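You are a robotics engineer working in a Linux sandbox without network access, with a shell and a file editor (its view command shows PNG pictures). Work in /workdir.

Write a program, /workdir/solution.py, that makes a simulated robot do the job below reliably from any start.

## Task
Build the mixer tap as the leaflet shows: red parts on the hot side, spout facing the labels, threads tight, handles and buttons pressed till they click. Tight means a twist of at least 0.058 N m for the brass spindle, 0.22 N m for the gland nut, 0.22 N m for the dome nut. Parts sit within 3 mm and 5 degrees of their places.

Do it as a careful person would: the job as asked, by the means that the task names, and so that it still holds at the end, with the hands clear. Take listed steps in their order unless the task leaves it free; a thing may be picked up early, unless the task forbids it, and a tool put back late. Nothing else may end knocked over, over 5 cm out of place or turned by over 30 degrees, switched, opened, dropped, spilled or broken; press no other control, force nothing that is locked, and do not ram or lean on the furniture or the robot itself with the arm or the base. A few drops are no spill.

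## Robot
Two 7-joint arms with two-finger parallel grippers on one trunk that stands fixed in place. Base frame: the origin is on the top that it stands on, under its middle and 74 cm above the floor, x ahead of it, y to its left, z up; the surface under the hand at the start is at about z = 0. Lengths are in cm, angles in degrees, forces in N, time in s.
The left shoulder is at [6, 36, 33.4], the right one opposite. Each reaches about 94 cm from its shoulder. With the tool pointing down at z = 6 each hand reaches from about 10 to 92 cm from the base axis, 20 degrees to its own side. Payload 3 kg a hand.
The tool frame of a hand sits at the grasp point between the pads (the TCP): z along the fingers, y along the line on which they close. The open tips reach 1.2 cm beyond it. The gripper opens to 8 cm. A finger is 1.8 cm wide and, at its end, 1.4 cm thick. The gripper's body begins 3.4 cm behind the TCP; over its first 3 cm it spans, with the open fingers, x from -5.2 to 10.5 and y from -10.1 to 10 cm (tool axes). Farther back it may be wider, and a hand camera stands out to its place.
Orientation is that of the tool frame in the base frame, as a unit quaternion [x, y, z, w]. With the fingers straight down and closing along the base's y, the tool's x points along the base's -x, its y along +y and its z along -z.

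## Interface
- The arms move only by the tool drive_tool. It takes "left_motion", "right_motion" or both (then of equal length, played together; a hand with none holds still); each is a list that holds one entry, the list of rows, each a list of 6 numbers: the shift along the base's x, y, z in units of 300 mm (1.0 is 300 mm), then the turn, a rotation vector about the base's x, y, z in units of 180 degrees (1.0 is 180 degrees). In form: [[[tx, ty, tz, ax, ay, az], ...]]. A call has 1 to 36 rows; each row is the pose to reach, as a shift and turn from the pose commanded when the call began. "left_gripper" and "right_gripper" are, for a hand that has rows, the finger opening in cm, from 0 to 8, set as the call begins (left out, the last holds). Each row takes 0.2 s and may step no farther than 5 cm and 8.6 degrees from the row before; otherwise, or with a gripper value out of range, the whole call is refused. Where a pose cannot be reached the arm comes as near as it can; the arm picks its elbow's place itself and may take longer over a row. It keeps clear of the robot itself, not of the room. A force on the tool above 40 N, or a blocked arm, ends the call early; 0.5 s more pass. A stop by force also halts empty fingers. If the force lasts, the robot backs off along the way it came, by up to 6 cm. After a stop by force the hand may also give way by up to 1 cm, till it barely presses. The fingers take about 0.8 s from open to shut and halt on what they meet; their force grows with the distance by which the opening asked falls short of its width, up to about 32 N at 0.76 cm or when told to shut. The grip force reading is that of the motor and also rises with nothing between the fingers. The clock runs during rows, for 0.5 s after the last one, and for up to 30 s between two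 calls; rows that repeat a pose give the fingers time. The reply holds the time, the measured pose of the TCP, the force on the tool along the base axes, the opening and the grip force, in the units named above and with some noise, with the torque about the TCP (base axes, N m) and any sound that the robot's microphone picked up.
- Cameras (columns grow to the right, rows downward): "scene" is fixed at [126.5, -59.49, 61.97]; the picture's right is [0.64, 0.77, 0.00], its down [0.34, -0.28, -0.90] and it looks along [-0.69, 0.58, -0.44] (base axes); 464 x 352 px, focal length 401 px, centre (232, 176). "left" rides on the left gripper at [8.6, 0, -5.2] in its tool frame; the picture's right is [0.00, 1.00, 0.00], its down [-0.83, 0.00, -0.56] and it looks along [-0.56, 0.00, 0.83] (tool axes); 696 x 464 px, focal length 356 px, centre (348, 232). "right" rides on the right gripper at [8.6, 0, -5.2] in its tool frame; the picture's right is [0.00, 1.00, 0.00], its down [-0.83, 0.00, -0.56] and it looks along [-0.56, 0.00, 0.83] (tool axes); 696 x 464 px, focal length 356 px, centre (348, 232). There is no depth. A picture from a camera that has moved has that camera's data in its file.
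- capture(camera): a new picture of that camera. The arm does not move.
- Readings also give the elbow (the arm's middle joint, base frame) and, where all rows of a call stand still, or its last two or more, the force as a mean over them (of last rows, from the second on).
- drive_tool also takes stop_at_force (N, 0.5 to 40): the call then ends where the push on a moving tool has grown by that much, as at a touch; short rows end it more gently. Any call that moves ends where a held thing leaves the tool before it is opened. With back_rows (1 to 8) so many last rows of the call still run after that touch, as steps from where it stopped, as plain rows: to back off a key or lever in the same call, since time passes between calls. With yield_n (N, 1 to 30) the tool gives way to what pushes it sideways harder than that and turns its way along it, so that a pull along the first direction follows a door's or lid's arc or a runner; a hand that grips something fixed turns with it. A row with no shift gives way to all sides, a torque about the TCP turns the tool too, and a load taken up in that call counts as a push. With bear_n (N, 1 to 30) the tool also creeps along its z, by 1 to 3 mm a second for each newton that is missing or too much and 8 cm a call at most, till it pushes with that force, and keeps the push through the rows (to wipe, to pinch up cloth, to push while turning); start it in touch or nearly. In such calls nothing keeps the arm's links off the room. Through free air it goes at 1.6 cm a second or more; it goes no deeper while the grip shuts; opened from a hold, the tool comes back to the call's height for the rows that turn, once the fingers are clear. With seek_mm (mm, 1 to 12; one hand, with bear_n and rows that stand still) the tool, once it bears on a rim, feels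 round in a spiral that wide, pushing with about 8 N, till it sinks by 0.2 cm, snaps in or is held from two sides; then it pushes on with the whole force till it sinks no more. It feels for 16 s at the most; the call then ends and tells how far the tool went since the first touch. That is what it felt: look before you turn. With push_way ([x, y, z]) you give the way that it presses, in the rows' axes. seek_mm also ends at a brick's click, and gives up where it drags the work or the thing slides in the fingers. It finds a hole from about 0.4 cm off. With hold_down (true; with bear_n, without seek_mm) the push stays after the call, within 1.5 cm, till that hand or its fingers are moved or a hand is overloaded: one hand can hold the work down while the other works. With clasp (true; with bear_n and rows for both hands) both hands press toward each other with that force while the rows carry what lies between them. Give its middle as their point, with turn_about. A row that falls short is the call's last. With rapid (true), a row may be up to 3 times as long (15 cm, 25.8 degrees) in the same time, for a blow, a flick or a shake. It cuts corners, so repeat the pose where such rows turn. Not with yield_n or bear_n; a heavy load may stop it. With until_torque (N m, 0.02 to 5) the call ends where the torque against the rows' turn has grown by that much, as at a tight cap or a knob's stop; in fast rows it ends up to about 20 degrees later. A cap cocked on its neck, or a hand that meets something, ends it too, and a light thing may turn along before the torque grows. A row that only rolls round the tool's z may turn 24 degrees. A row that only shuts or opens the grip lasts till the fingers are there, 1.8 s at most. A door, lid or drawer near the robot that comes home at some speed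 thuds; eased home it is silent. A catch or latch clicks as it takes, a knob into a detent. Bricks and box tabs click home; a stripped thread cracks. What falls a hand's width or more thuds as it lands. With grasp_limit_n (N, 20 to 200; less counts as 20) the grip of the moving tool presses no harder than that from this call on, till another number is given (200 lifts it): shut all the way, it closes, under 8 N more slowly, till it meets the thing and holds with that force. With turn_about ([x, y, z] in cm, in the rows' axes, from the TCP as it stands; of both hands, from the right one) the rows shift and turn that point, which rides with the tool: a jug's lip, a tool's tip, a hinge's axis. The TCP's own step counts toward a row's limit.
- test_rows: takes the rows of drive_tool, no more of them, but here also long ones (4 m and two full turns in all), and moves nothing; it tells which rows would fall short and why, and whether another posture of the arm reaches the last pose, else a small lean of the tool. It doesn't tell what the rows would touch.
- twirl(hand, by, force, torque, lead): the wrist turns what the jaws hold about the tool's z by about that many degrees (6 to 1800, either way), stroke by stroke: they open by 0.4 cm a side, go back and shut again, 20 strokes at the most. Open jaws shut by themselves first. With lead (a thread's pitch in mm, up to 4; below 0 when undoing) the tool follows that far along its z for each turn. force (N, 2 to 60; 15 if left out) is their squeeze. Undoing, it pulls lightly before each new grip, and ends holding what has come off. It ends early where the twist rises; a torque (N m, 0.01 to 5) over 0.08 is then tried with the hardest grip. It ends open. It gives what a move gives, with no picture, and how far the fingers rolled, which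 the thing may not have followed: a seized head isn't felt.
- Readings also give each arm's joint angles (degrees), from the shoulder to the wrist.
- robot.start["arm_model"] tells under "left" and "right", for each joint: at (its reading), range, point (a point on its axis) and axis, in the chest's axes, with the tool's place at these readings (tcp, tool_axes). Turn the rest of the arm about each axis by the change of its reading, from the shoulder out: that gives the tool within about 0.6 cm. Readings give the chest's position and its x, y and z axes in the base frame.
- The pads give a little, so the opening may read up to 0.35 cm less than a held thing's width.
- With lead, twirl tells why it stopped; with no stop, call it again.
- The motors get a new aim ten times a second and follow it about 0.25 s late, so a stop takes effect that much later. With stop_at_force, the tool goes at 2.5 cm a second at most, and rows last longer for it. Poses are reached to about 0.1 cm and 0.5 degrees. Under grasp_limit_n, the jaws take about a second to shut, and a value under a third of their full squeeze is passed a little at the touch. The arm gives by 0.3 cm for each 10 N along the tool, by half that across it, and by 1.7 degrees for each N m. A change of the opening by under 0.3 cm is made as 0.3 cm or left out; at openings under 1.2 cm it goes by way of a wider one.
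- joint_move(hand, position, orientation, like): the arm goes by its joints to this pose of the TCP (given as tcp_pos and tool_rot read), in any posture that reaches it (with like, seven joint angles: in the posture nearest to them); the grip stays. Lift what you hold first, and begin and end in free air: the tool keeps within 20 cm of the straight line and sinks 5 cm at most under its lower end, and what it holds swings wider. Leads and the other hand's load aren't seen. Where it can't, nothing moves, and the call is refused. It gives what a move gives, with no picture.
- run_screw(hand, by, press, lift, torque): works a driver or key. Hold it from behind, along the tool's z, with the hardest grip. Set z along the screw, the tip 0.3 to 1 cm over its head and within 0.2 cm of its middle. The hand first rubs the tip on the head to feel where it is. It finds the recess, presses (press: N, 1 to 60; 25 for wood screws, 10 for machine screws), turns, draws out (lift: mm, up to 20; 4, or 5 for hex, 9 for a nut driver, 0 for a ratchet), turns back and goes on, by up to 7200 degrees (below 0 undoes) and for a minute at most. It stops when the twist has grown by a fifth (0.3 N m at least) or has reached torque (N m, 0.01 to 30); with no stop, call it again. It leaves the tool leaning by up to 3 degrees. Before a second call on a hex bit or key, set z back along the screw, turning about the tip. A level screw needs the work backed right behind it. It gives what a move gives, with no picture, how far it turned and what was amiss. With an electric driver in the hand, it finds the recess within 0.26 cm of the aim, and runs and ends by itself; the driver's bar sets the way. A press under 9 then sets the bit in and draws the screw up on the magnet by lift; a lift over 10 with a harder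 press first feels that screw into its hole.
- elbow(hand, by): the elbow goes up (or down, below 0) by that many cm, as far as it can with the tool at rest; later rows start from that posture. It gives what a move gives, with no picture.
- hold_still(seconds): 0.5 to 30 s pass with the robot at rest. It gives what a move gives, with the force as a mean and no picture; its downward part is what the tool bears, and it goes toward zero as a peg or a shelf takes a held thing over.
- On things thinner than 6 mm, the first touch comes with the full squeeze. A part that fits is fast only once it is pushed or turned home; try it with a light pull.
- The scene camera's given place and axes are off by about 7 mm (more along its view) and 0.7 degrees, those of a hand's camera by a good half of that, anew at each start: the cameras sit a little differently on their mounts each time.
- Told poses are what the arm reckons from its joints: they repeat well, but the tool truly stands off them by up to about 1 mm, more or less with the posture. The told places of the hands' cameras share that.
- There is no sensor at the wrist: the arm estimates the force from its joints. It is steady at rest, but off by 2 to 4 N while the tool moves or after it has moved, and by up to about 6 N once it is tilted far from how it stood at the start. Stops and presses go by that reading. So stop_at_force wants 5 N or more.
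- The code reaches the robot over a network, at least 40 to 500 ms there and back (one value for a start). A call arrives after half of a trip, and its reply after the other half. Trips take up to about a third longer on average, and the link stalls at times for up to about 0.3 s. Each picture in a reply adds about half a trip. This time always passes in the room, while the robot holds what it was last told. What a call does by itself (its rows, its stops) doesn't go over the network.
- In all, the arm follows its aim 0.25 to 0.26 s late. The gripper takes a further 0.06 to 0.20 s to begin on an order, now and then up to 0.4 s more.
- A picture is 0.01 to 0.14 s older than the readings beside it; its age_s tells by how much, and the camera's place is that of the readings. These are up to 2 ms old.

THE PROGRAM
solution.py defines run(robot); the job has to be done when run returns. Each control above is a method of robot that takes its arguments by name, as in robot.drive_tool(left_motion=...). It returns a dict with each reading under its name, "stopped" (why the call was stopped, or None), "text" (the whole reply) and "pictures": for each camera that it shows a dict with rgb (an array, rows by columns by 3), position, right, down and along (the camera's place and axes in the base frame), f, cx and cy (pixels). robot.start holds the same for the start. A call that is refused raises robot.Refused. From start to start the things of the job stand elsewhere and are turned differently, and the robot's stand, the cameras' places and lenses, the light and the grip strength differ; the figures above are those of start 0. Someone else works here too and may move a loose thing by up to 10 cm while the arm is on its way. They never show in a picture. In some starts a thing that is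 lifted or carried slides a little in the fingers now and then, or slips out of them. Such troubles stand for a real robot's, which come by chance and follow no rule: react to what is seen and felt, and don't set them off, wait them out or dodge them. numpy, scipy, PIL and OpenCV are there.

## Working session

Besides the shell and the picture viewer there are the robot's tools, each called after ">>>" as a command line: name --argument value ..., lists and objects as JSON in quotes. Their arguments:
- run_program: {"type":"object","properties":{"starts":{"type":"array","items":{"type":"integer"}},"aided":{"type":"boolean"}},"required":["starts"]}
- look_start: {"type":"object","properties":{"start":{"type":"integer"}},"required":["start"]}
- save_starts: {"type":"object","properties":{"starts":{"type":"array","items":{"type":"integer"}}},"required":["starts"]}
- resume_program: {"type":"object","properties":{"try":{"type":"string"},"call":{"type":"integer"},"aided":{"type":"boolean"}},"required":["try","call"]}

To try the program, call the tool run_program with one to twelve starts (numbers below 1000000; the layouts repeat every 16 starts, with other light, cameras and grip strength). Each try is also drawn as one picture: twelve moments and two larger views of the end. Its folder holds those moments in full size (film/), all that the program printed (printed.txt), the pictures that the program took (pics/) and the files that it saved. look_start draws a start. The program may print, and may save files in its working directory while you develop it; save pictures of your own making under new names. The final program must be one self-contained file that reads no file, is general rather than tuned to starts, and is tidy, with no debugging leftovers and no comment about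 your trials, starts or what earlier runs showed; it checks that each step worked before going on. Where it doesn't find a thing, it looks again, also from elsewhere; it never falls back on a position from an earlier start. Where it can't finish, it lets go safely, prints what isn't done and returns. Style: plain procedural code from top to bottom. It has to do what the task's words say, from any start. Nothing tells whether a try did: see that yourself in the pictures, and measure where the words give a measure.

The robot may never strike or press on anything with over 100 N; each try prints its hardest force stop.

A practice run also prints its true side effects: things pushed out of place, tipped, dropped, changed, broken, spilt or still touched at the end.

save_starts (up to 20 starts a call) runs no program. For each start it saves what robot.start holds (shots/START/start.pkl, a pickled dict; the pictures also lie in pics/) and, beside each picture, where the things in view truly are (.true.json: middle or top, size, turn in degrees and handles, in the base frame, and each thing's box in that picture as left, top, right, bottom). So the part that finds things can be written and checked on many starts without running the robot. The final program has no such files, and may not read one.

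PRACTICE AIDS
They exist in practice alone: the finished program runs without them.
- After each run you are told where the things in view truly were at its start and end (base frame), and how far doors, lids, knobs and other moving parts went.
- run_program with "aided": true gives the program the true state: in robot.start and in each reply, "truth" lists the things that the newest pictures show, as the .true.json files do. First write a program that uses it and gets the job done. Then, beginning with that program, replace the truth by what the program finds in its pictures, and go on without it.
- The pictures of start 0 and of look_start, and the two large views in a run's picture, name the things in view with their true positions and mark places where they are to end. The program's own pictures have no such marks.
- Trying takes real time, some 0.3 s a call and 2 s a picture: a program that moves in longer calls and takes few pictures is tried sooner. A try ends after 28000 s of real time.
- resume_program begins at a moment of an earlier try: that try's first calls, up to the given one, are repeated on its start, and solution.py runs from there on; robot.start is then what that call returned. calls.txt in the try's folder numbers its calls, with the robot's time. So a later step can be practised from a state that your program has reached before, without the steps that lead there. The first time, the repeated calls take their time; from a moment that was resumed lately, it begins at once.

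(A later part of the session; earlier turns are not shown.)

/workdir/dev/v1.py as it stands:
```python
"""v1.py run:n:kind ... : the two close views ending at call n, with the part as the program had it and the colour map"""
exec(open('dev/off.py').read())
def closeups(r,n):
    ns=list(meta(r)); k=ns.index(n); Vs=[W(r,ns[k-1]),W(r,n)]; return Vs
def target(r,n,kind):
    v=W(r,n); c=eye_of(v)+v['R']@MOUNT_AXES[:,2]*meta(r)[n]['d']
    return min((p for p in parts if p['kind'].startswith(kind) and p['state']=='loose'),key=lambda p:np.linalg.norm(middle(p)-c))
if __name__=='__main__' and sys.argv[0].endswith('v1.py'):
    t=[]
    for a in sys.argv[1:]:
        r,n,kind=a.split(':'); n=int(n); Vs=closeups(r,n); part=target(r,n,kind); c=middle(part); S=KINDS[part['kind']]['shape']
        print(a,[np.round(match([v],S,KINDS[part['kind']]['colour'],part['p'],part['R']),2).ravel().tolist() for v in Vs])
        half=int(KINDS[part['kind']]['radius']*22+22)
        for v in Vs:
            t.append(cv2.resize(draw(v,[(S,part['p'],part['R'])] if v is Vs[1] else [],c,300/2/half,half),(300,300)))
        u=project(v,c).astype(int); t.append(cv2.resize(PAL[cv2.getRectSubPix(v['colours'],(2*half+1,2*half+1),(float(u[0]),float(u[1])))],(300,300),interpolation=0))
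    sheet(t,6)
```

```bash
cd /workdir && cat src/g_handle.py
```

```text
# ---------------------------------------------------------------- handling parts

def grasps(hand, part):
    """Ways to take the part, as (cost, p, R, width, what to do next): fit it, pass it on, or shift it elsewhere."""
    kind, spec = part["kind"], KINDS[part["kind"]]
    foot, axis, across = part["p"], part["R"][:, 2], 2 * spec["radius"]
    ground = height_at(fixture_map(), middle(part))
    tilt, ways = angle(axis, UP), []
    if tilt < 42:
        grip = spec["grip"] if foot[2] > ground + 0.6 else max(spec["grip"], TIP + 0.05)
        yaws = [(abs(yaw) / 120, yaw) for yaw in range(-180, 180, 15)]
        if kind == "spout":
            tube = heading(swing(axis, UP) @ part["R"][:, 0])
            yaws = [(0, tube - 90 * SIDE[hand]), (4, tube + 90 * SIDE[hand])]
        for cost, yaw in yaws:
            ways.append((cost, foot + axis * grip, swing(UP, axis) @ down(yaw), spec["width"], "fit"))
            ways.append((cost + 9, foot + axis * (grip + 0.2), swing(UP, axis) @ down(yaw, 20), spec["width"], "shift"))
    elif tilt > 138:
        p = foot + axis * min(0.3, max(spec["height"] - 1.75, -0.5))
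        ways = [(abs(yaw) / 120, p, swing(UP, -axis) @ down(yaw), across, "pass") for yaw in range(-180, 180, 15)]
    else:
        slim = spec["height"] > 3 * spec["radius"]
        holds = [(share, spin) for share in (0.13, 0.05, 0.25, 0.45, 0.7, 0.85) for spin in (0, 180) if slim]
        for share, spin in holds + [(0.5, spin) for spin in (0, 90, 180, 270)]:
            for lean in (-20, 0, 20):
                p, R = foot + axis * spec["height"] * share, down(heading(axis) + spin, lean)
                p[2] = max(p[2], ground + 0.1 + TIP * -R[2, 2] + 0.9 * abs(R[2, 0]))
                ready = slim and not spin and spec["height"] * share < spec["grip"] - 2.4
                cost = abs(share - 0.13) * 3 + abs(lean) / 15 + 9 * (not ready) if slim else lean / 15 + 6 * (not spin)
                width = spec["height"] if spin % 180 else across
                ways.append((cost + 8 * bool(spin % 180), p, R, width, "pass" if ready else "shift"))
    return ways


def best_grasp(hand, part):
    ways, chart = grasps(hand, part), obstacle_map(part)
    costs = np.array([cost + strain(hand, p, R) + np.linalg.norm(p[:2] - SHOULDER * [1, SIDE[hand]]) / 10
                      for cost, p, R, _, _ in ways])
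    for width in {way[3] for way in ways}:
        points, alike = hand_points(width + 1.1), [k for k, way in enumerate(ways) if way[3] == width]
        costs[alike] += np.maximum(*(crowding(chart, points, [(ways[k][1] - ways[k][2][:, 2] * back, ways[k][2])
                                                              for k in alike]) for back in (0, 3)))
    return (costs.min(), *ways[costs.argmin()][1:])


def advance(robot, hand, p, step=0.25, force=6):
    """Moves on to p till something firmly stops the hand; gives the distance left."""
    for _ in range(4):
        start = tcp(hand)
        if move(robot, hand, p, step=step, stop_at_force=force) or np.linalg.norm(tcp(hand) - start) < 0.12:
            break
    return np.linalg.norm(tcp(hand) - p)


def seize(robot, hand, part, foot, R):
    """Shuts the jaws on the part at this pose and notes how it sits in the hand; False if they find nothing."""
    spec, opening = KINDS[part["kind"]], gap(hand)
    width = jaws(robot, hand, spec["width"] if part["kind"] == "seal" else 0, spec["squeeze"])
    if not 0.3 < width < opening - 0.3:
        return False
    p, R = (foot - tcp(hand)) @ tool(hand), tool(hand).T @ R
    centre = (p + R[:, 2] * spec["height"] / 2) * [1, 0, 1]
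    if abs(R[1, 2]) < 0.7:
        R = swing(R[:, 2], R[:, 2] * [1, 0, 1]) @ R
    part.update(state=hand, width=width, p=centre - R[:, 2] * spec["height"] / 2, R=R)
    return True


def let_go(robot, hand):
    """Opens the jaws a little; the part stays where it is."""
    part = held(hand)
    if part:
        part.update(state="loose", p=tcp(hand) + tool(hand) @ part["p"], R=tool(hand) @ part["R"])
    jaws(robot, hand, gap(hand) + 1.2)


def check_grip(hand):
    part = held(hand)
    if part and abs(gap(hand) - part["width"]) > min(0.45, part["width"] / 2):
        raise Trouble("the %s slipped in the fingers" % part["kind"])


def pick(robot, hand, part):
    """Takes the part up; tells what to do with it next."""
    _, p, R, width, then = best_grasp(hand, part)
    foot, axis = part["p"], part["R"][:, 2]
    travel(robot, hand, p - R[:, 2] * 3, R, width + 1.1)
    if advance(robot, hand, p, step=0.4) > 0.7:
        bumps.extend(tcp(hand) + R @ [0, side * (gap(hand) / 2 + 0.7), TIP] for side in (1, -1))
        raise Trouble("the fingers met something beside the %s" % part["kind"])
    if now["stopped"]:
        shift(robot, hand, -R[:, 2] * 0.08)
    if not seize(robot, hand, part, foot, part["R"]):
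        raise Trouble("the jaws missed the %s" % part["kind"])
    if then == "fit" and abs(gap(hand) - width) > 0.35:
        raise Trouble("the %s sits badly in the jaws" % part["kind"])
    if advance(robot, hand, aim[hand][0] + (axis if then == "fit" else UP) * 2.4, step=0.4, force=15) > 0.6:
        let_go(robot, hand)
        raise Trouble("the %s did not come free" % part["kind"])
    if axis[2] > 0.99 and abs(foot[2] - PEG) < 0.4:
        stands.append(foot + UP * 1.2)
    check_grip(hand)
    return then


def set_down(robot, hand):
    """Puts the held part on a free place of the mat: upright if the hand can lean that far, else lying."""
    part = held(hand)
    tilts = {lean: angle(down(0, lean) @ part["R"][:, 2], UP) for lean in range(-20, 51, 5)}
    lean = min(tilts, key=tilts.get)
    if tilts[lean] > 35:
        lean = min(tilts, key=lambda lean: abs(tilts[lean] - 95) + abs(lean) / 2)
    R = down(0, lean)
    points = np.vstack([bulk(part), hand_points(gap(hand))]) @ R.T
    place = free_place(hand) - (bulk(part) @ R.T).mean(0) * [1, 1, 0] - UP * points[:, 2].min()
    travel(robot, hand, place + UP * 2, R)
    advance(robot, hand, place - UP * 0.3)
    let_go(robot, hand)
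    shift(robot, hand, UP * 4)
    if tilts[lean] <= 35:
        part["R"] = swing(part["R"][:, 2], UP) @ part["R"]
    part["p"][2] = MAT + depth_below(part["kind"], part["R"])


def hand_over(robot, giver):
    """Passes a part that is held by its side or foot to the other hand, which takes it by its top."""
    part, taker, side = held(giver), OTHER[giver], SIDE[giver]
    spec = KINDS[part["kind"]]
    by_foot = part["R"][2, 2] > 0.7
    G = down(-90 * side, -90 if by_foot else -45)
    G = swing(G @ part["R"][:, 2], [0, -side, 0 if by_foot else 1]) @ G
    T = down(90 * side, -90) @ turn(UP, -90 * side) if by_foot else down(90 * side, -45)
    travel(robot, giver, np.array([57.0, 3 * side, 33 if by_foot else 27]), G)
    check_grip(giver)
    look_in_hand(robot, giver)
    foot, R = tcp(giver) + tool(giver) @ part["p"], tool(giver) @ part["R"]
    p, T = foot + R[:, 2] * spec["grip"], swing(T[:, 2], -R[:, 2]) @ T
    travel(robot, taker, p + R[:, 2] * 12, T, spec["width"] + 1.6)
    move(robot, taker, p + R[:, 2] * 3)
    taken = advance(robot, taker, p, step=0.4, force=8) < 0.4 and seize(robot, taker, part, foot, R)
    loser = giver if taken else taker
    jaws(robot, loser, 2 * spec["radius"] + 1.5)
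    shift(robot, loser, -aim[loser][1][:, 2] * 10, step=2.5)
    park(robot, loser)
    if not taken:
        raise Trouble("the other hand missed the %s" % part["kind"])
    check_grip(taker)
    return taker


def fetch(robot, kind, site):
    """Gets a part of this kind into a hand, held by its top; gives that hand."""
    place = on_body("right", SITES[site])
    for _ in range(5):
        loose = [part for part in parts if part["kind"] == kind and part["state"] == "loose"]
        if loose:
            part = min(loose, key=lambda part: np.linalg.norm(part["p"] - place))
            choices = {hand: best_grasp(hand, part) for hand in SIDE}
            hand = min(SIDE, key=lambda hand: choices[hand][0])
            park(robot, OTHER[hand])
        if not loose or not locate(robot, hand, part, heading(-choices[hand][2][:, 0])):
            search(robot, kind)
            continue
        then = pick(robot, hand, part)
        if then != "shift":
            return hand if then == "fit" else hand_over(robot, hand)
        set_down(robot, hand)
    raise Trouble("no %s could be taken up" % kind)


def free_hands(robot):
    """After a mishap: puts down what a hand still holds, and lifts both hands clear."""
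    for hand in SIDE:
        resync(hand)
        part = held(hand)
        if part and gap(hand) > 0.1:
            part["width"] = gap(hand)
            park(robot, OTHER[hand])
            set_down(robot, hand)
        elif part:
            parts[:] = [other for other in parts if other is not part]
        elif aim[hand][0][2] < 18:
            let_go(robot, hand)
            shift(robot, hand, -aim[hand][1][:, 2] * 4, step=1)
```

```bash
cd /workdir && cat src/h_steps.py; cat dev/wrap.py
```

```text
# ---------------------------------------------------------------- fitting parts

def foot_height(hand):
    return (tcp(hand) + tool(hand) @ held(hand)["p"] - body[hand][0])[2]


def stack_height(site):
    return height_at(widened(obstacle_map(), 0.5), on_body("right", SITES[site]))


def over_site(hand, site, height):
    """The tool's pose that holds its part upright over the site, with its foot at this height."""
    part = held(hand)
    front = heading(body[hand][1][:, 0])
    R = down(front - 45 * SIDE[hand] * (part["kind"] == "seal"))
    R = swing(R @ part["R"][:, 2], UP) @ R
    place = on_body(hand, SITES[site] + UP * height)
    if part["kind"] == "spout":
        R = turn(UP, front - heading(R @ part["R"][:, 0])) @ R
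        R = min((turn(UP, off) @ R for off in (0, 15, -15, 30, -30, 45, -45)), key=lambda R: strain(hand, place, R))
    return place - R @ part["p"], R


def insert(robot, hand, site):
    """Lowers the held part into or onto its site, feeling for the way in where it catches."""
    part = held(hand)
    spec = KINDS[part["kind"]]
    hover = stack_height(site) + 1.2
    for _ in range(3):
        travel(robot, hand, *over_site(hand, site, hover))
        check_grip(hand)
        look_in_hand(robot, hand)
        move(robot, hand, *over_site(hand, site, hover - 0.4))
        p = over_site(hand, site, spec["seat"] - 0.3)[0]
        if spec["width"] < 3.4:
            p[2] = max(p[2], RIM + TIP + 0.3)
        advance(robot, hand, p)
        if foot_height(hand) > spec["entered"]:
            play(robot, {hand: [aim[hand]] * 3}, bear_n=9, seek_mm=3)
            resync(hand)
        check_grip(hand)
        if foot_height(hand) < spec["entered"]:
            return
    raise Trouble("the %s does not go in" % part["kind"])


def press(robot, hand, way, force):
    """Pushes straight down, slowly, till the push has grown to this force."""
    goal = aim[hand][0] - UP * (way + 0.035 * force)
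    poses = route(hand, [(goal, None)], max(0.1, (way + 0.035 * force) / 19.5))
    if play(robot, {hand: poses}, stop_at_force=force):
        shift(robot, hand, UP * max(0, tcp(hand)[2] - goal[2]))


def feel_top(robot, hand, kind, site):
    """Lays the fingertips on the part at the site; gives how far it stands above its seat."""
    spec = KINDS[kind]
    place, R = on_body(hand, SITES[site] + UP * TIP), down(heading(-aim[hand][1][:, 0]))
    top = spec["seat"] + spec["height"]
    above = place + UP * max(top + 2, stack_height(site) + 1)
    shift(robot, hand, UP * max(0, above[2] - aim[hand][0][2]), step=2.5)
    move(robot, hand, above, R, spec["probe"], grasp_limit_n=200)
    jaws(robot, hand, spec["probe"])
    advance(robot, hand, place + UP * (top - 0.1 if kind == "seal" else top - 0.5), step=0.4)
    return tcp(hand)[2] - place[2] - top


def twirl(robot, hand, **how):
    """Turns the part; True if that ended at the torque asked for."""
    note(robot.twirl(hand=hand, force=30, **how))
    resync(hand)
    return "rose to the torque" in now["text"]


def screw_home(robot, hand, kind, site):
    """Runs the entered part down its thread and tightens it; True if it then is tight on its seat."""
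    spec, part = KINDS[kind], held(hand)
    lead, turns, snug, tight = spec["thread"]
    excess = foot_height(hand) - spec["seat"]
    seated = on_body(hand, SITES[site] + UP * (spec["seat"] + spec["grip"]))
    square = angle(aim[hand][1][:, 2], -UP) < 2.5 and np.linalg.norm((tcp(hand) - seated)[:2]) < 0.12
    part.update(state="loose", p=seated + UP * (excess - spec["grip"]), R=np.eye(3))
    for _ in range(4):
        if not square:
            let_go(robot, hand)
            move(robot, hand, aim[hand][0], grip=spec["width"] + 1.2)
            jaws(robot, hand, spec["width"] + 1.2)
            move(robot, hand, seated + UP * excess, down(heading(-aim[hand][1][:, 0])), step=0.5, stop_at_force=10)
        lowest = aim[hand][0][2] - excess - 0.25
        firm = False
        for _ in range(int(turns) + 3):
            firm = twirl(robot, hand, by=400, torque=snug, lead=lead)
            if firm or aim[hand][0][2] < lowest or "nothing" in now["text"]:
                break
        if "nothing" not in now["text"]:
            firm = twirl(robot, hand, by=60, torque=tight) or firm or twirl(robot, hand, by=60, torque=0.88 * snug)
        before, excess, square = excess, feel_top(robot, hand, kind, site), False
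        if firm and abs(excess) < 0.2:
            return True
        part["p"] = seated + UP * (excess - spec["grip"])
        if excess < -0.4 or excess > max(before, lead * turns / 10) - 0.15:
            return False
        shift(robot, hand, UP * 0.3)
    return False


def click_home(robot, hand, kind, site):
    """Presses the entered part till it clicks; True if it then is on its seat."""
    press(robot, hand, foot_height(hand) - KINDS[kind]["seat"], 30)
    let_go(robot, hand)
    excess = feel_top(robot, hand, kind, site)
    for _ in range(2):
        if not heard and -0.2 < excess < 1:
            press(robot, hand, excess, 33)
            excess = feel_top(robot, hand, kind, site)
    return abs(excess) < (0.25 if heard else 0.1)


def slide_home(robot, hand, site):
    """Pushes the seal from the post's shoulder down to its foot; True if it went there."""
    let_go(robot, hand)
    spec = KINDS["seal"]
    if not 0.3 < feel_top(robot, hand, "seal", site) < spec["entered"] - spec["seat"]:
        return False
    seated = on_body(hand, SITES[site] + UP * (spec["seat"] + spec["height"] + TIP))
    advance(robot, hand, seated + UP * 0.3, step=0.25, force=28)
    press(robot, hand, 0.3, 20)
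    return abs(tcp(hand)[2] - seated[2]) < 0.2


def fit_part(robot, kind, site):
    hand = fetch(robot, kind, site)
    part, spec = held(hand), KINDS[kind]
    heard.clear()
    insert(robot, hand, site)
    if "thread" in spec:
        done = screw_home(robot, hand, kind, site)
    elif kind == "handle" or "button" in kind:
        done = click_home(robot, hand, kind, site)
    elif kind == "seal":
        done = slide_home(robot, hand, site)
    else:
        if kind == "spout":
            press(robot, hand, foot_height(hand) - spec["seat"], 15)
        let_go(robot, hand)
        done = abs(feel_top(robot, hand, kind, site)) < 0.2
    shift(robot, hand, UP * 2, step=1)
    if not done:
        raise Trouble("the %s is not on its seat" % kind)
    R = turn(UP, heading(part["R"][:, 0]))
    part.update(state="fitted", p=on_body("right", SITES[site] + UP * spec["seat"]), R=R)
    bumps.clear()


def aim_spout(robot):
    """Looks which way the spout points, and swivels it till it faces the labels."""
    part = next(part for part in parts if part["kind"] == "spout")
    hand = min(SIDE, key=lambda hand: abs(aim[hand][0][1] - part["p"][1]))
    shape, front = KINDS["spout"]["shape"], heading(body[hand][1][:, 0])
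    p = on_body(hand, UP * KINDS["spout"]["seat"])
    park(robot, OTHER[hand])
    for _ in range(4):
        views = close_views(robot, hand, part, front - 90 * SIDE[hand])
        R = max((turn(UP, front + off) for off in np.arange(-60, 60, 1.5)),
                key=lambda R: match(views, shape, None, p, R, np.zeros((1, 3)))[0][0])
        tube = heading(fit(views, shape, p, R, [0.03, 0.03, 0.03, 0.3, 1, 2], p)[1][:, 0])
        part["R"], off = turn(UP, tube), wrap(front - tube)
        if abs(off) < 2:
            return
        arc = [(p + turn(UP, yaw) @ [8, 0, 3], down(yaw)) for yaw in tube + np.linspace(0, off, int(abs(off) / 2) + 2)]
        travel(robot, hand, arc[0][0] + UP * 3, arc[0][1], 3)
        advance(robot, hand, arc[0][0], step=0.4)
        jaws(robot, hand, 0, 20)
        play(robot, {hand: arc}, stop_at_force=20)
        let_go(robot, hand)
        shift(robot, hand, UP * 3, step=1)
    raise Trouble("the spout does not face the labels")


def persist(robot, step, *args):
    """Does a step, and after a mishap tidies up and does it again."""
    for attempt in range(8):
        try:
            if attempt:
                free_hands(robot)
            return step(robot, *args)
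        except (Trouble, robot.Refused) as trouble:
            last = trouble
            if "to be seen" in str(trouble):
                break
    raise Trouble(last)


def withdraw(robot):
    free_hands(robot)
    for hand in SIDE:
        park(robot, hand)


def run(robot):
    add_shapes()
    note(robot.start)
    todo = list(STEPS)
    try:
        get_bearings(robot)
        while todo:
            persist(robot, fit_part, *todo[0])
            if todo[0][0] in ("spout", "dome nut"):
                persist(robot, aim_spout)
            todo.pop(0)
    except (Trouble, robot.Refused) as trouble:
        print("Stopped: %s. Not done: %s." % (trouble, ", ".join("%s (%s)" % step for step in todo)))
    try:
        if body:
            persist(robot, withdraw)
    except Trouble as trouble:
        print("The hands are not back in their places: %s." % trouble)


# ================= development wrapper (not part of the program)
import time as _time, pickle as _pickle, traceback as _tb, functools as _ft
_L = []; _M = dict(n=0, truth={}, views=[], depth=0)
_NAME = {'swivel spout':'spout','fluted handle':'handle','gland nut':'gland nut','spout seal':'seal','dome nut':'dome nut','brass spindle':'spindle','red jumper valve':'red valve','black jumper valve':'black valve','brass washer':'washer','cone packing':'packing','red index button':'red button','blue index button':'blue button'}
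def _log(*a):
    _L.append(' '.join(x if isinstance(x, str) else np.array2string(np.asarray(x, float), precision=2, suppress_small=True, separator=',', max_line_width=999) for x in a))
def _save():
    open('log.txt', 'w').write('\n'.join(_L) + '\n'); _pickle.dump(_M['views'], open('views.pkl', 'wb'))
class _Robot:
    def __init__(s, r): s.r = r; s.start = r.start; s.Refused = r.Refused
    def __getattr__(s, name):
        def call(**kw):
            r = getattr(s.r, name)(**kw); _M['n'] += 1
            t = r.get('truth')
            if t: _M['truth'] = t['things'] if isinstance(t, dict) else t
            if name != 'capture':
                hs = [h for h in SIDE if h + '_motion' in kw or kw.get('hand') == h]
                opts = ' '.join('%s=%s' % (k, round(v, 3) if isinstance(v, float) else v) for k, v in kw.items() if 'motion' not in k and k != 'hand')
                extra = ' | '.join(l[:130] for l in r['text'].split('\n') if not l.startswith(('t:', 'left_', 'right_', 'chest', 'left joints', 'right joints', 'stops so far')))
                h = hs[0] if hs else 'left'
                R = Rotation.from_quat(r[h + '_tool_rot']).as_matrix()
                _log('    #%d t%.0f' % (_M['n'], r['t']), name[:5], '+'.join(x[0] for x in hs), opts, r[h + '_tcp_pos'], 'yaw %.0f lean %.0f' % (heading(-(swing(R[:, 2], -UP) @ R)[:, 0]), angle(R[:, 2], -UP)), 'F', np.round(r[h + '_force']), 'gap %.2f' % r[h + '_finger_gap'], extra)
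            return r
        return call
def _true(kind, c):
    d = [(np.linalg.norm(np.subtract(q['centre'], c)), q) for q in _M['truth'] if _NAME.get(q['name']) == kind and 'centre' in q]
    if not d: return ''
    q = min(d, key=lambda x: x[0])[1]
    return 'TRUE-mine %s tilt %s' % (np.round(np.subtract(q['centre'], c), 2).tolist(), q.get('tilt'))
def _desc(part):
    p, R = part['p'], part['R']
    if part['state'] in SIDE: p, R = tcp(part['state']) + tool(part['state']) @ p, tool(part['state']) @ R
    c = p + R @ ([6.4, 0, 1.6] if part['kind'] == 'spout' else [0, 0, KINDS[part['kind']]['height'] / 2])
    return '%s %s tilt %.0f hd %.0f sc %.2f %s' % (part['kind'], np.round(p, 2).tolist(), angle(R[:, 2], UP), heading(R[:, 0 if part['kind'] == 'spout' else 2]), part['score'], _true(part['kind'], c))
def _wrap(name, after):
    f = globals()[name]
    @_ft.wraps(f)
    def g(*a, **k):
        try: r = f(*a, **k)
        except Trouble as e:
            if name in ('fit_part', 'aim_spout', 'free_hands', 'get_bearings'): _log('!! TROUBLE', name, str(e)); print('t%.0f #%d TROUBLE' % (now['t'], _M['n']), e); _save()
            raise
        after(r, *a, **k); return r
    globals()[name] = g
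def _copy(): return [dict(p) for p in parts]
_wrap('look', lambda r, robot, hand, d: _M['views'].append(dict(n=_M['n'], hand=hand, d=d, gap=gap(hand), bias=dict(bias), mounts=dict(mounts), body=dict(body), leaflet=dict(leaflet), parts=_copy(), truth=_M['truth'])))
_wrap('calibrate', lambda r, hand, *a: _log('CAL', hand, str(r), body[hand][0], Rotation.from_matrix(body[hand][1]).as_rotvec(degrees=True), mounts[hand]))
_wrap('find_leaflet', lambda r, *a: _log('LEAFLET', str(r), leaflet['foot'], heading(leaflet['R'][:, 0])))
_wrap('find_parts', lambda r, *a: [_log('FOUND', _desc(p).split(' TRUE')[0]) for p in parts if p['state'] == 'loose'] + [_log('SCORES', ' '.join('%s%.2f' % (p['kind'][:3], p['score']) for p in parts if p['state'] == 'loose'), 'MISSING', str([k for k in KINDS if missing(k)]), 'cpu %.0f' % _time.process_time())])
_wrap('locate', lambda r, robot, hand, part, yaw: _log('  LOCATE #%d' % _M['n'], str(r), _desc(part)))
_wrap('look_in_hand', lambda r, robot, hand: _log('  INHAND #%d' % _M['n'], now.get('dev', 0), held(hand)['p'], held(hand)['R'][:, 2], _desc(held(hand))))
_wrap('pick', lambda r, robot, hand, part: _log('  PICK', hand, r, 'cost %.0f' % _M['cost'], 'gap %.2f' % gap(hand), part['p'], part['R'][:, 2]))
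_wrap('insert', lambda r, robot, hand, site: _log('  IN', held(hand)['kind'], 'foot %.2f' % foot_height(hand)))
_wrap('feel_top', lambda r, robot, hand, kind, site: _log('  FEEL', kind, hand, '%.2f' % r))
_wrap('fit_part', lambda r, robot, kind, site: (_log('DONE', kind, site, 't%.0f #%d cpu %.0f' % (now['t'], _M['n'], _time.process_time())), _save()))
_wrap('aim_spout', lambda r, robot: _log('SPOUT', [heading(p['R'][:, 0]) for p in parts if p['kind'] == 'spout']))
_wrap('best_grasp', lambda r, hand, part: _M.update(cost=r[0]))
_run = run
def run(robot):
    t0 = _time.time()
    try: _run(_Robot(robot))
    except Exception: _log(_tb.format_exc()); print(_tb.format_exc()[-900:])
    print('end t%.0f calls %d cpu %.0f real %.0f fitted %d' % (now['t'], _M['n'], _time.process_time(), _time.time() - t0, sum(p['state'] == 'fitted' for p in parts)))
    _save()
```

```bash
cd /workdir && cat dev/x1.py && cat dev/X.sh && dev/X.sh 022 | cut -c1-200 | head -120
```

```text
LOG = []
def say(*a):
    LOG.append(' '.join(x if isinstance(x, str) else np.array2string(np.asarray(x, float), precision=2, suppress_small=True, separator=',') for x in a))
def tru(robot, name, cam):
    t = robot.capture(camera=cam)['truth']; t = t['things'] if isinstance(t, dict) else t
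    return next((q for q in t if name in q['name']), None)
def st(robot, tag, h='right', see=True):
    q = tru(robot, 'seal', h) if see else None
    ex = [l for l in now['text'].split('\n') if l.startswith(('stopped', 'the right', 'heard'))]
    say(tag, 't%.0f' % now['t'], tcp(h), 'F', np.round(now[h + '_force']), 'gap %.2f g%.0f' % (gap(h), now[h + '_grasp_force']), *(['seal-tcp', np.subtract(q['centre'], tcp(h)), 'z %.1f tilt %s' % (q['centre'][2], q['tilt'])] if q else []), ' | '.join(e[:110] for e in ex))
def run(robot):
    try: go(robot)
    finally: open('log.txt', 'w').write('\n'.join(LOG) + '\n')
def go(robot):
    add_shapes(); note(robot.start); h = 'right'
    for k in SIDE: resync(k)
    t = robot.start['truth']; t = t['things'] if isinstance(t, dict) else t
    b = next(q for q in t if 'seal' in q['name']); Y0 = b['centre'][1] + 34
    rng = np.random.default_rng(int(robot.start['pictures']['scene']['rgb'].sum()))
    move(robot, 'left', [50, 40, 35])
    s = np.array([67, Y0 - 34, 1.95])
    play(robot, {h: route(h, [(s + UP * 14, down(0)), (s + UP * 3, down(0))])}, {h: 4.6})
    def take(w, step):
        move(robot, h, s + UP * 0.55, grip=4.6, step=0.6); jaws(robot, h, w); g0 = now[h + '_grasp_force']
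        n = 0
        while n < 3 and not move(robot, h, s + UP * 3.6, step=step): n += 1
        q = tru(robot, 'seal', h); d = np.subtract(q['centre'], tcp(h))
        say('w %.2f step %.1f g0 %.0f gap %.2f slide %.2f tilt %d stops %d' % (w, step, g0, gap(h), -d[2] - 0.3, q['tilt'], n))
        return d, q['tilt']
    for w, step in rng.permutation([(w, step) for w in (3.35, 3.25, 3.17) for step in (0.4, 1.0, 3.0)]):
        d, tilt = take(w, step)
        if tilt > 20 or d[2] < -1.6: return
        move(robot, h, s + UP * (0.3 - d[2]), step=0.6); jaws(robot, h, 4.6)
    d, tilt = take(3.25, 1.0)
    shift(robot, h, UP * 12, step=3)
    P = np.array([50.53, Y0, 0])
    for S in rng.permutation([1, 2, 1, 2]):
        off = turn(UP, rng.uniform(0, 360))[:, 0] * 0.14
        say('--- S', S, 'off', off)
        move(robot, h, P + off + UP * 12.6, down(45), step=3.5)
        advance(robot, h, P + off + UP * 8.5); jaws(robot, h, 4.7)
        move(robot, h, P + UP * 12); jaws(robot, h, 2.5); st(robot, 'free')
        for yaw in (45, -45, 45):
            move(robot, h, aim[h][0] * [0, 0, 1] + P + UP * 0.5, down(yaw))
            advance(robot, h, P + UP * 10)
            if S == 1:
                play(robot, {h: [aim[h]] * 3}, bear_n=10, seek_mm=2); resync(h); st(robot, 'seek')
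            else:
                rows = [(aim[h][0], down(yaw - np.sign(yaw) * a)) for a in list(range(6, 91, 6)) + [90] * 2]
                play(robot, {h: rows}, bear_n=10); resync(h); st(robot, 'twist')
            move(robot, h, P + UP * 9.0, step=0.2, stop_at_force=28); st(robot, 'push')
            if tcp(h)[2] < 10.2: break
        else: return
        z = tcp(h)[2] - 1.7
        shift(robot, h, UP * 1.2); jaws(robot, h, 4.7); move(robot, h, P + UP * (z + 0.6)); jaws(robot, h, 0)
        move(robot, h, P + UP * 9.9, step=0.3); jaws(robot, h, 4.7); st(robot, 'pulled')
        q = tru(robot, 'seal', h)
        move(robot, h, P + UP * (q['centre'][2] + 0.2)); jaws(robot, h, 3.2)
        for _ in range(3):
            if move(robot, h, P + UP * 12.6, step=0.6): break
        q = tru(robot, 'seal', h)
        if q['centre'][2] < 11: st(robot, 'lost'); return
#!/bin/sh
for f in /workdir/runs/$1_start*/log.txt; do echo == $f | sed 's/.*runs.//; s/.log.txt//'; sed -e 's/stopped in row \([0-9]*\) ([a-z]* hand): /S\1 /; s/the force on the tool changed by as much as was asked.*//; s/; the commanded.*//; s/the right tool went since the first touch//; s/it sank and bears again.*/sank/; s/ \+/ /g; s/ t[0-9]* / /' $f | cut -c1-${2:-150}; done
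022_start0
w 3.35 step 1.0 g0 9 gap 3.28 slide 0.81 tilt 0 stops 1
w 3.17 step 1.0 g0 13 gap 3.17 slide 0.36 tilt 4 stops 1
w 3.25 step 1.0 g0 12 gap 3.17 slide 0.26 tilt 1 stops 1
w 3.35 step 0.4 g0 7 gap 3.34 slide 3.06 tilt 0 stops 1
022_start3
w 3.25 step 3.0 g0 11 gap 3.17 slide 0.75 tilt 0 stops 1
w 3.17 step 0.4 g0 16 gap 3.02 slide 0.62 tilt 0 stops 1
w 3.35 step 1.0 g0 8 gap 3.28 slide 0.41 tilt 2 stops 1
w 3.17 step 3.0 g0 14 gap 3.10 slide 0.57 tilt 0 stops 1
w 3.35 step 0.4 g0 8 gap 3.28 slide 0.87 tilt 0 stops 1
w 3.25 step 0.4 g0 10 gap 3.20 slide 0.33 tilt 2 stops 1
w 3.25 step 1.0 g0 11 gap 3.17 slide 0.38 tilt 3 stops 1
w 3.17 step 1.0 g0 13 gap 3.10 slide 0.37 tilt 2 stops 1
w 3.35 step 3.0 g0 8 gap 3.28 slide 0.86 tilt 0 stops 1
w 3.25 step 1.0 g0 11 gap 3.17 slide 0.71 tilt 0 stops 1
--- S 1. off [-0.06, 0.13, 0. ]
free [50.46,-6.02,12.03] F [-1.,-1.,-2.] gap 2.52 g0 seal-tcp [ 0.04, 0.22,-2.33] z 9.7 tilt 4 
seek [50.58,-6.01,11.24] F [-2.,-0.,-1.] gap 2.52 g0 seal-tcp [-0.08, 0.11,-1.54] z 9.7 tilt 3 : [-0.02, 0.02, 0.01] | S3 the force on the tool passed
push [50.62,-5.99,11.19] F [-0.,-3., 2.] gap 2.52 g0 seal-tcp [-0.12, 0.09,-1.59] z 9.6 tilt 4 S7 
seek [50.53,-6.08,10.71] F [ 1.,-2., 8.] gap 2.52 g0 seal-tcp [ 0.07, 0.08,-1.51] z 9.2 tilt 0 : [-0.09, -0.08, -0.52]
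push [50.51,-6.04, 9.44] F [-4.,-6.,21.] gap 2.52 g0 seal-tcp [-0.01, 0.14,-1.54] z 7.9 tilt 0 
pulled [50.56,-6. , 9.99] F [-2.,-1.,-1.] gap 4.64 g0 seal-tcp [-0.16, 0. ,-0.39] z 9.6 tilt 0 
--- S 1. off [-0.14, 0.01, 0. ]
free [50.52,-6.04,12.03] F [-1.,-1., 0.] gap 2.48 g0 seal-tcp [-0.12,-0.06,-2.33] z 9.7 tilt 1 
seek [50.4 ,-5.85,10.18] F [-3.,-7., 8.] gap 2.56 g2 seal-tcp [ 0. ,-0.15,-1.48] z 8.7 tilt 0 : [-0.17, 0.15, -0.92]
push [50.48,-5.85, 9.46] F [-7.,-6.,17.] gap 2.56 g2 seal-tcp [ 0.02,-0.05,-1.46] z 8.0 tilt 0 
pulled [50.54,-6.03, 9.5 ] F [-1., 0., 1.] gap 4.64 g0 seal-tcp [-0.04, 0.03,-0.5 ] z 9.0 tilt 0 
--- S 2. off [-0.07, 0.12, 0. ]
free [50.52,-6. ,12.01] F [-2.,-2.,-1.] gap 2.48 g0 seal-tcp [-0.12, 0. ,-2.31] z 9.7 tilt 0 
twist [50.6 ,-6.03,10.69] F [-3.,-4.,10.] gap 2.52 g1 seal-tcp [-0.2 , 0.03,-1.49] z 9.2 tilt 0 
push [50.6 ,-6. , 9.46] F [-3.,-8.,20.] gap 2.52 g2 seal-tcp [-0.2 , 0. ,-1.46] z 8.0 tilt 0 
pulled [50.58,-5.91, 9.55] F [-1., 0.,-1.] gap 4.72 g0 seal-tcp [-0.08, 0.01,-0.55] z 9.0 tilt 0 
--- S 2. off [-0.14,-0.02, 0. ]
free [50.47,-5.95,12.03] F [-1., 1.,-1.] gap 2.52 g0 seal-tcp [-0.07,-0.05,-2.43] z 9.6 tilt 4 
twist [50.66,-6.03,10.58] F [-3.,-4.,10.] gap 2.56 g1 seal-tcp [-0.26, 0.13,-1.48] z 9.1 tilt 0 
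push [50.64,-5.98, 9.47] F [-1.,-6.,20.] gap 2.56 g1 seal-tcp [-0.24, 0.08,-1.47] z 8.0 tilt 1 
pulled [50.53,-6.02, 9.98] F [-1.,-1., 0.] gap 4.68 g0 seal-tcp [-0.13, 0.12,-0.48] z 9.5 tilt 0 
022_start4
w 3.17 step 3.0 g0 13 gap 3.16 slide 0.49 tilt 1 stops 1
w 3.25 step 3.0 g0 10 gap 3.24 slide 0.91 tilt 0 stops 2
w 3.25 step 0.4 g0 10 gap 3.24 slide 0.83 tilt 0 stops 1
w 3.25 step 1.0 g0 10 gap 3.24 slide 0.67 tilt 0 stops 1
w 3.17 step 1.0 g0 12 gap 3.16 slide 0.49 tilt 2 stops 1
w 3.17 step 0.4 g0 12 gap 3.16 slide 0.62 tilt 1 stops 1
w 3.35 step 3.0 g0 8 gap 3.31 slide 0.92 tilt 0 stops 1
w 3.35 step 0.4 g0 7 gap 3.31 slide 0.35 tilt 2 stops 1
w 3.35 step 1.0 g0 5 gap 3.39 slide 0.43 tilt 0 stops 0
w 3.25 step 1.0 g0 9 gap 3.20 slide 0.95 tilt 1 stops 1
--- S 1. off [ 0.12,-0.07, 0. ]
free [ 50.49,-11. , 12. ] F [1.,1.,0.] gap 2.50 g0 seal-tcp [ 16.51,-34. , -9.8 ] z 2.2 tilt 0 
seek [ 50.72,-10.95, 7.36] F [-6.,-1.,10.] gap 2.50 g0 seal-tcp [ 16.28,-34.05, -5.16] z 2.2 tilt 0 : [0.15, 0.03, 0.0]
push [ 50.55,-11.13, 8.76] F [-0., 0.,-3.] gap 2.50 g0 seal-tcp [ 16.45,-33.87, -6.56] z 2.2 tilt 0 
pulled [ 50.55,-11.06, 9.86] F [-0., 1., 0.] gap 4.76 g0 seal-tcp [ 16.45,-33.94, -7.66] z 2.2 tilt 0 
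lost [ 50.53,-11.03, 12.44] F [-2., 1.,-1.] gap 3.24 g0 seal-tcp [ 16.47,-33.97,-10.24] z 2.2 tilt 0 
022_start7
w 3.35 step 0.4 g0 12 gap 3.27 slide 3.08 tilt 0 stops 1
```

```bash
cd /workdir && cat dev/off.py dev/t8.py dev/t11.py dev/ed.py dev/L.py; ls runs dev; df -h /workdir | tail -1
```

```text
"""offline access to the program"""
import sys,glob,pickle,time,os
sys.path.insert(0,'/workdir/dev')
src=''.join(open(f).read() for f in sorted(glob.glob('/workdir/src/[a-z]_*.py')))
exec(compile(src,'prog','exec'))
np.set_printoptions(suppress=True,linewidth=200,precision=2)
from data import truth_of,things
add_shapes()
def load(f): return pickle.load(open(f,'rb'))
def begin(folder):
    s=load(folder+'/start.pkl'); note(s); parts.clear(); body.clear(); leaflet.clear()
    for h in SIDE:
        p,R=camera_pose(s['pictures'][h]); bias[h]=p-tcp(h); mounts[h]=np.zeros(6)
def V(f,h,d):
    x=load(f); note(x['r']); return view_of(h,x['pic'],d)
def draw(v,items,centre=None,scale=3,half=60):
    cs=project(v,np.asarray(centre if centre is not None else items[0][1]+items[0][2][:,2])).round()
    M=np.array([[scale,0,-(cs[0]-half)*scale],[0,scale,-(cs[1]-half)*scale]],float)
    im=cv2.warpAffine((255*(v['rgb'][:,:,::-1]*(.6+.4*v['free'][...,None])/255)**.8).astype(np.uint8),M,(int(2*half*scale),)*2,flags=cv2.INTER_CUBIC)
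    for shape,p,R in items:
        for u in seen_contour(v,shape,p,R,2)[1]:
            u=M@[*u,1]; cv2.circle(im,(int(round(u[0]*4)),int(round(u[1]*4))),4,(255,0,255),-1,shift=2)
    return im
def sheet(t,cols,out='/workdir/v/a.png'):
    t=list(t)
    while len(t)%cols: t.append(np.zeros_like(t[0]))
    cv2.imwrite(out,np.vstack([np.hstack(t[i:i+cols]) for i in range(0,len(t),cols)]))
PAL=np.array([(60,90,60),(0,0,255),(255,60,0),(0,200,255),(0,0,0),(230,230,230)],np.uint8)
NAME={'swivel spout':'spout','fluted handle':'handle','gland nut':'gland nut','spout seal':'seal','dome nut':'dome nut','brass spindle':'spindle','red jumper valve':'red valve','black jumper valve':'black valve','brass washer':'washer','cone packing':'packing','red index button':'red button','blue index button':'blue button'}
def tmid(part):
    return part['p']+part['R']@[6.4,0,1.6] if part['kind']=='spout' else middle(part)
def nearest_truth(T,part):
    d=[(np.linalg.norm(np.subtract(q['centre'],tmid(part))),q) for q in T if NAME.get(q['name'])==part['kind']]
    return min(d,key=lambda x:x[0]) if d else (99,None)
import json
from PIL import Image
def RUN(r): return '/workdir/runs/'+r.replace('_','_start')
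_meta={}
def meta(r):
    if r not in _meta: _meta[r]={m['n']:m for m in load(RUN(r)+'/views.pkl')}
    return _meta[r]
def state(r,n):
    m=meta(r)[n]
    for g in ('bias','mounts','body','leaflet'): globals()[g].clear(); globals()[g].update(m[g])
    parts[:]=[dict(p) for p in m['parts']]
    return m
def W(r,n,d=None):
    """the view of call n in run r (sets the state of that moment)"""
    m=state(r,n); h=m['hand']; f=sorted(glob.glob(RUN(r)+'/pics/*.png'),key=lambda f:int(os.path.basename(f).split('_')[0]))[3+list(meta(r)).index(n)][:-4]
    pic=json.load(open(f+'.json')); pic['rgb']=np.array(Image.open(f+'.png').convert('RGB'))
    now[h+'_finger_gap']=m['gap']; v=view_of(h,pic,d or m['d'])
    now[h+'_tcp_pos']=v['p']; now[h+'_tool_rot']=Rotation.from_matrix(v['R']).as_quat()
    return v

def SV(r,first): 
    ns=[n for n in meta(r) if n>=first][:12]; return [W(r,n) for n in ns]
def alltruth(r,first):
    T={}
    for n in [n for n in meta(r) if n>=first][:12]:
        for q in meta(r)[n]['truth']:
            if q['name'] in NAME: T[(q['name'],tuple(np.round(q['centre'])))]=q
    return list(T.values())
exec(open('dev/off.py').read())
for r in sys.argv[1:]:
    S=SV(r,1); n=[n for n in meta(r) if meta(r)[n]['parts']][0]; state(r,n); parts.clear(); T=alltruth(r,1); t0=time.time()
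    print('body',find_body(S)[0])
    find_parts(S)
    print(r,'%.0fs'%(time.time()-t0),' '.join('%s:%.2f[%.1f]'%(p['kind'][:5],p['score'],nearest_truth(T,p)[0]) for p in parts),'MISSING',[k for k in KINDS if missing(k)])
    print('    ',' '.join('%s:%s%.0f/%.0f%s'%(p['kind'][:5],h[0],g[0],heading(-g[2][:,0]),g[4][0]) for p in parts for h,g in [min(((h,best_grasp(h,p)) for h in SIDE),key=lambda x:x[1][0])]))
"""t11.py runs: redo the close-up readings offline"""
import re
exec(open('dev/v1.py').read().split("if __name__")[0])
def samples(r):
    for l in open(RUN(r)+'/log.txt'):
        m=re.match(r'  LOCATE #(\d+) \w+ ([a-z ]+) \[',l)
        if m: yield int(m.group(1)),m.group(2)
def tilt_err(part,q):
    t=angle(part['R'][:,2],UP); tt=q['tilt']
    return min(abs(t-tt),abs(180-t-tt)) if part['kind'] in('spindle','washer','seal') else abs(t-tt)
if __name__=='__main__' and 't11' in sys.argv[0]:
  only=os.environ.get('K',''); E={}; lim=float(os.environ.get('LIM',.2)); t0=time.time(); N=0
  for r in sys.argv[1:]:
    for n,kind in samples(r):
        if only not in kind: continue
        Vs=closeups(r,n); part=target(r,n,kind); x=best_reading(Vs,part); N+=1
        if not x: print(r,n,kind,'none'); continue
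        dist,q=nearest_truth(meta(r)[n]['truth'],x)
        if q is None or np.linalg.norm(np.subtract(q['centre'],tmid(part)))>2.5: print(r,n,kind,'absent sc %.2f'%x['score']); continue
        d=np.subtract(q['centre'],tmid(x)); d[2]-=0.8*(kind=='spout')
        if np.abs(d).max()>lim or tilt_err(x,q)>4 or x['score']<.72 or (only and 'V' in os.environ): print(r,n,kind,'d',d,'tilt %.0f hd %.0f'%(angle(x['R'][:,2],UP),heading(x['R'][:,2])),q['tilt'],'sc %.2f'%x['score'],'at',q['centre'])
        else: E.setdefault(kind.split()[-1] if 'nut' not in kind else kind,[]).append([*d,x['score']])
  for k,v in E.items(): v=np.array(v); print('%-10s n%d'%(k,len(v)),'mean',v.mean(0),'sd',v.std(0),'min sc %.2f'%v[:,3].min())
  print('time each %.1f'%((time.time()-t0)/N))
def sub(f,old,new,count=1):
    f='/workdir/src/'+f; s=open(f).read(); assert old in s,(f,old); open(f,'w').write(s.replace(old,new) if count==0 else s.replace(old,new,count))
def between(f,a,b,new):
    f='/workdir/src/'+f; s=open(f).read(); i=s.index(a); j=s.index(b,i) if b else len(s); open(f,'w').write(s[:i]+new+s[j:])
A,B,C,D,E,F,G,H='a_head.py b_motion.py c_vision.py d_scene.py e_clear.py f_look.py g_handle.py h_steps.py'.split()
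"""L.py RUN [from to]: high-level lines, or all lines between two call numbers"""
import sys,re,glob
f=glob.glob('/workdir/runs/'+sys.argv[1].replace('_','_start')+'/log.txt')[0]
a,b=(int(sys.argv[2]),int(sys.argv[3])) if len(sys.argv)>3 else (None,None)
n=0
for l in open(f):
    l=l.rstrip(); m=re.match(r'    #(\d+) ',l)
    if m: n=int(m.group(1))
    if a is None and (m or l.startswith('FOUND')): continue
    if a is not None and not a<=n<=b: continue
    l=re.sub(r'stopped in row (\d+) \(\w+ hand\): the force on the tool changed.*',r'STOP\1',l)
    l=re.sub(r'(left|right)_gripper','g',l).replace('grasp_limit_n=200 ','').replace('grasp_limit_n','lim').replace('stop_at_force','saf').replace('drive ','').replace('-0.,','0,').replace('-0.]','0]').replace('.,',',').replace('.]',']').replace('fingers rolled: ','rolled ').replace('stopped: the twist at the wrist rose to the torque asked for','TORQUE').replace('TRUE-mine','T-m')
    l=re.sub(r'\s*,\s*',',',l); l=re.sub(r' +',' ',l).replace('[ ','[').replace(' ]',']').replace(' yaw ',' y').replace(' lean ',' l').replace(' F [',' F[').replace(' gap ',' gap')
    print(l.strip()[:200])
dev:
L.py
S.py
X.sh
ba.py
c1.py
data.py
e1.py
e10.py
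e11.py
e12.py
e2.py
e3.py
e4.py
e5.py
e6.py
e7.py
e7h.py
e8.py
e9.py
e9h.py
ed.py
head0.py
lib0.py
m1.py
m2.py
m3.py
m4.py
mont.py
motion.py
off.py
r1.py
show.py
src_020
t1.py
t10.py
t11.py
t12.py
t2.py
t3.py
t4.py
t5.py
t6.py
t7.py
t8.py
t9.py
v1.py
vis0.py
wrap.py
x1.py

runs:
002_start0
003_start0
004_start0
005_start0
006_start0
007_start0
008_start0
009_start0
010_start0
011_start0
013_start0
013_start1
013_start12
013_start13
013_start2
013_start3
013_start4
013_start6
014_start0
015_start0
015_start16
016_start0
017_start0
017_start32
018_start0
018_start32
019_start0
019_start5
020_start0
020_start1
020_start13
020_start2
020_start3
020_start4
021_start0
021_start1
021_start2
021_start3
021_start4
021_start5
021_start6
021_start7
022_start0
022_start3
022_start4
022_start7
/dev/vda        252G  2.7G   79G   4% /
```

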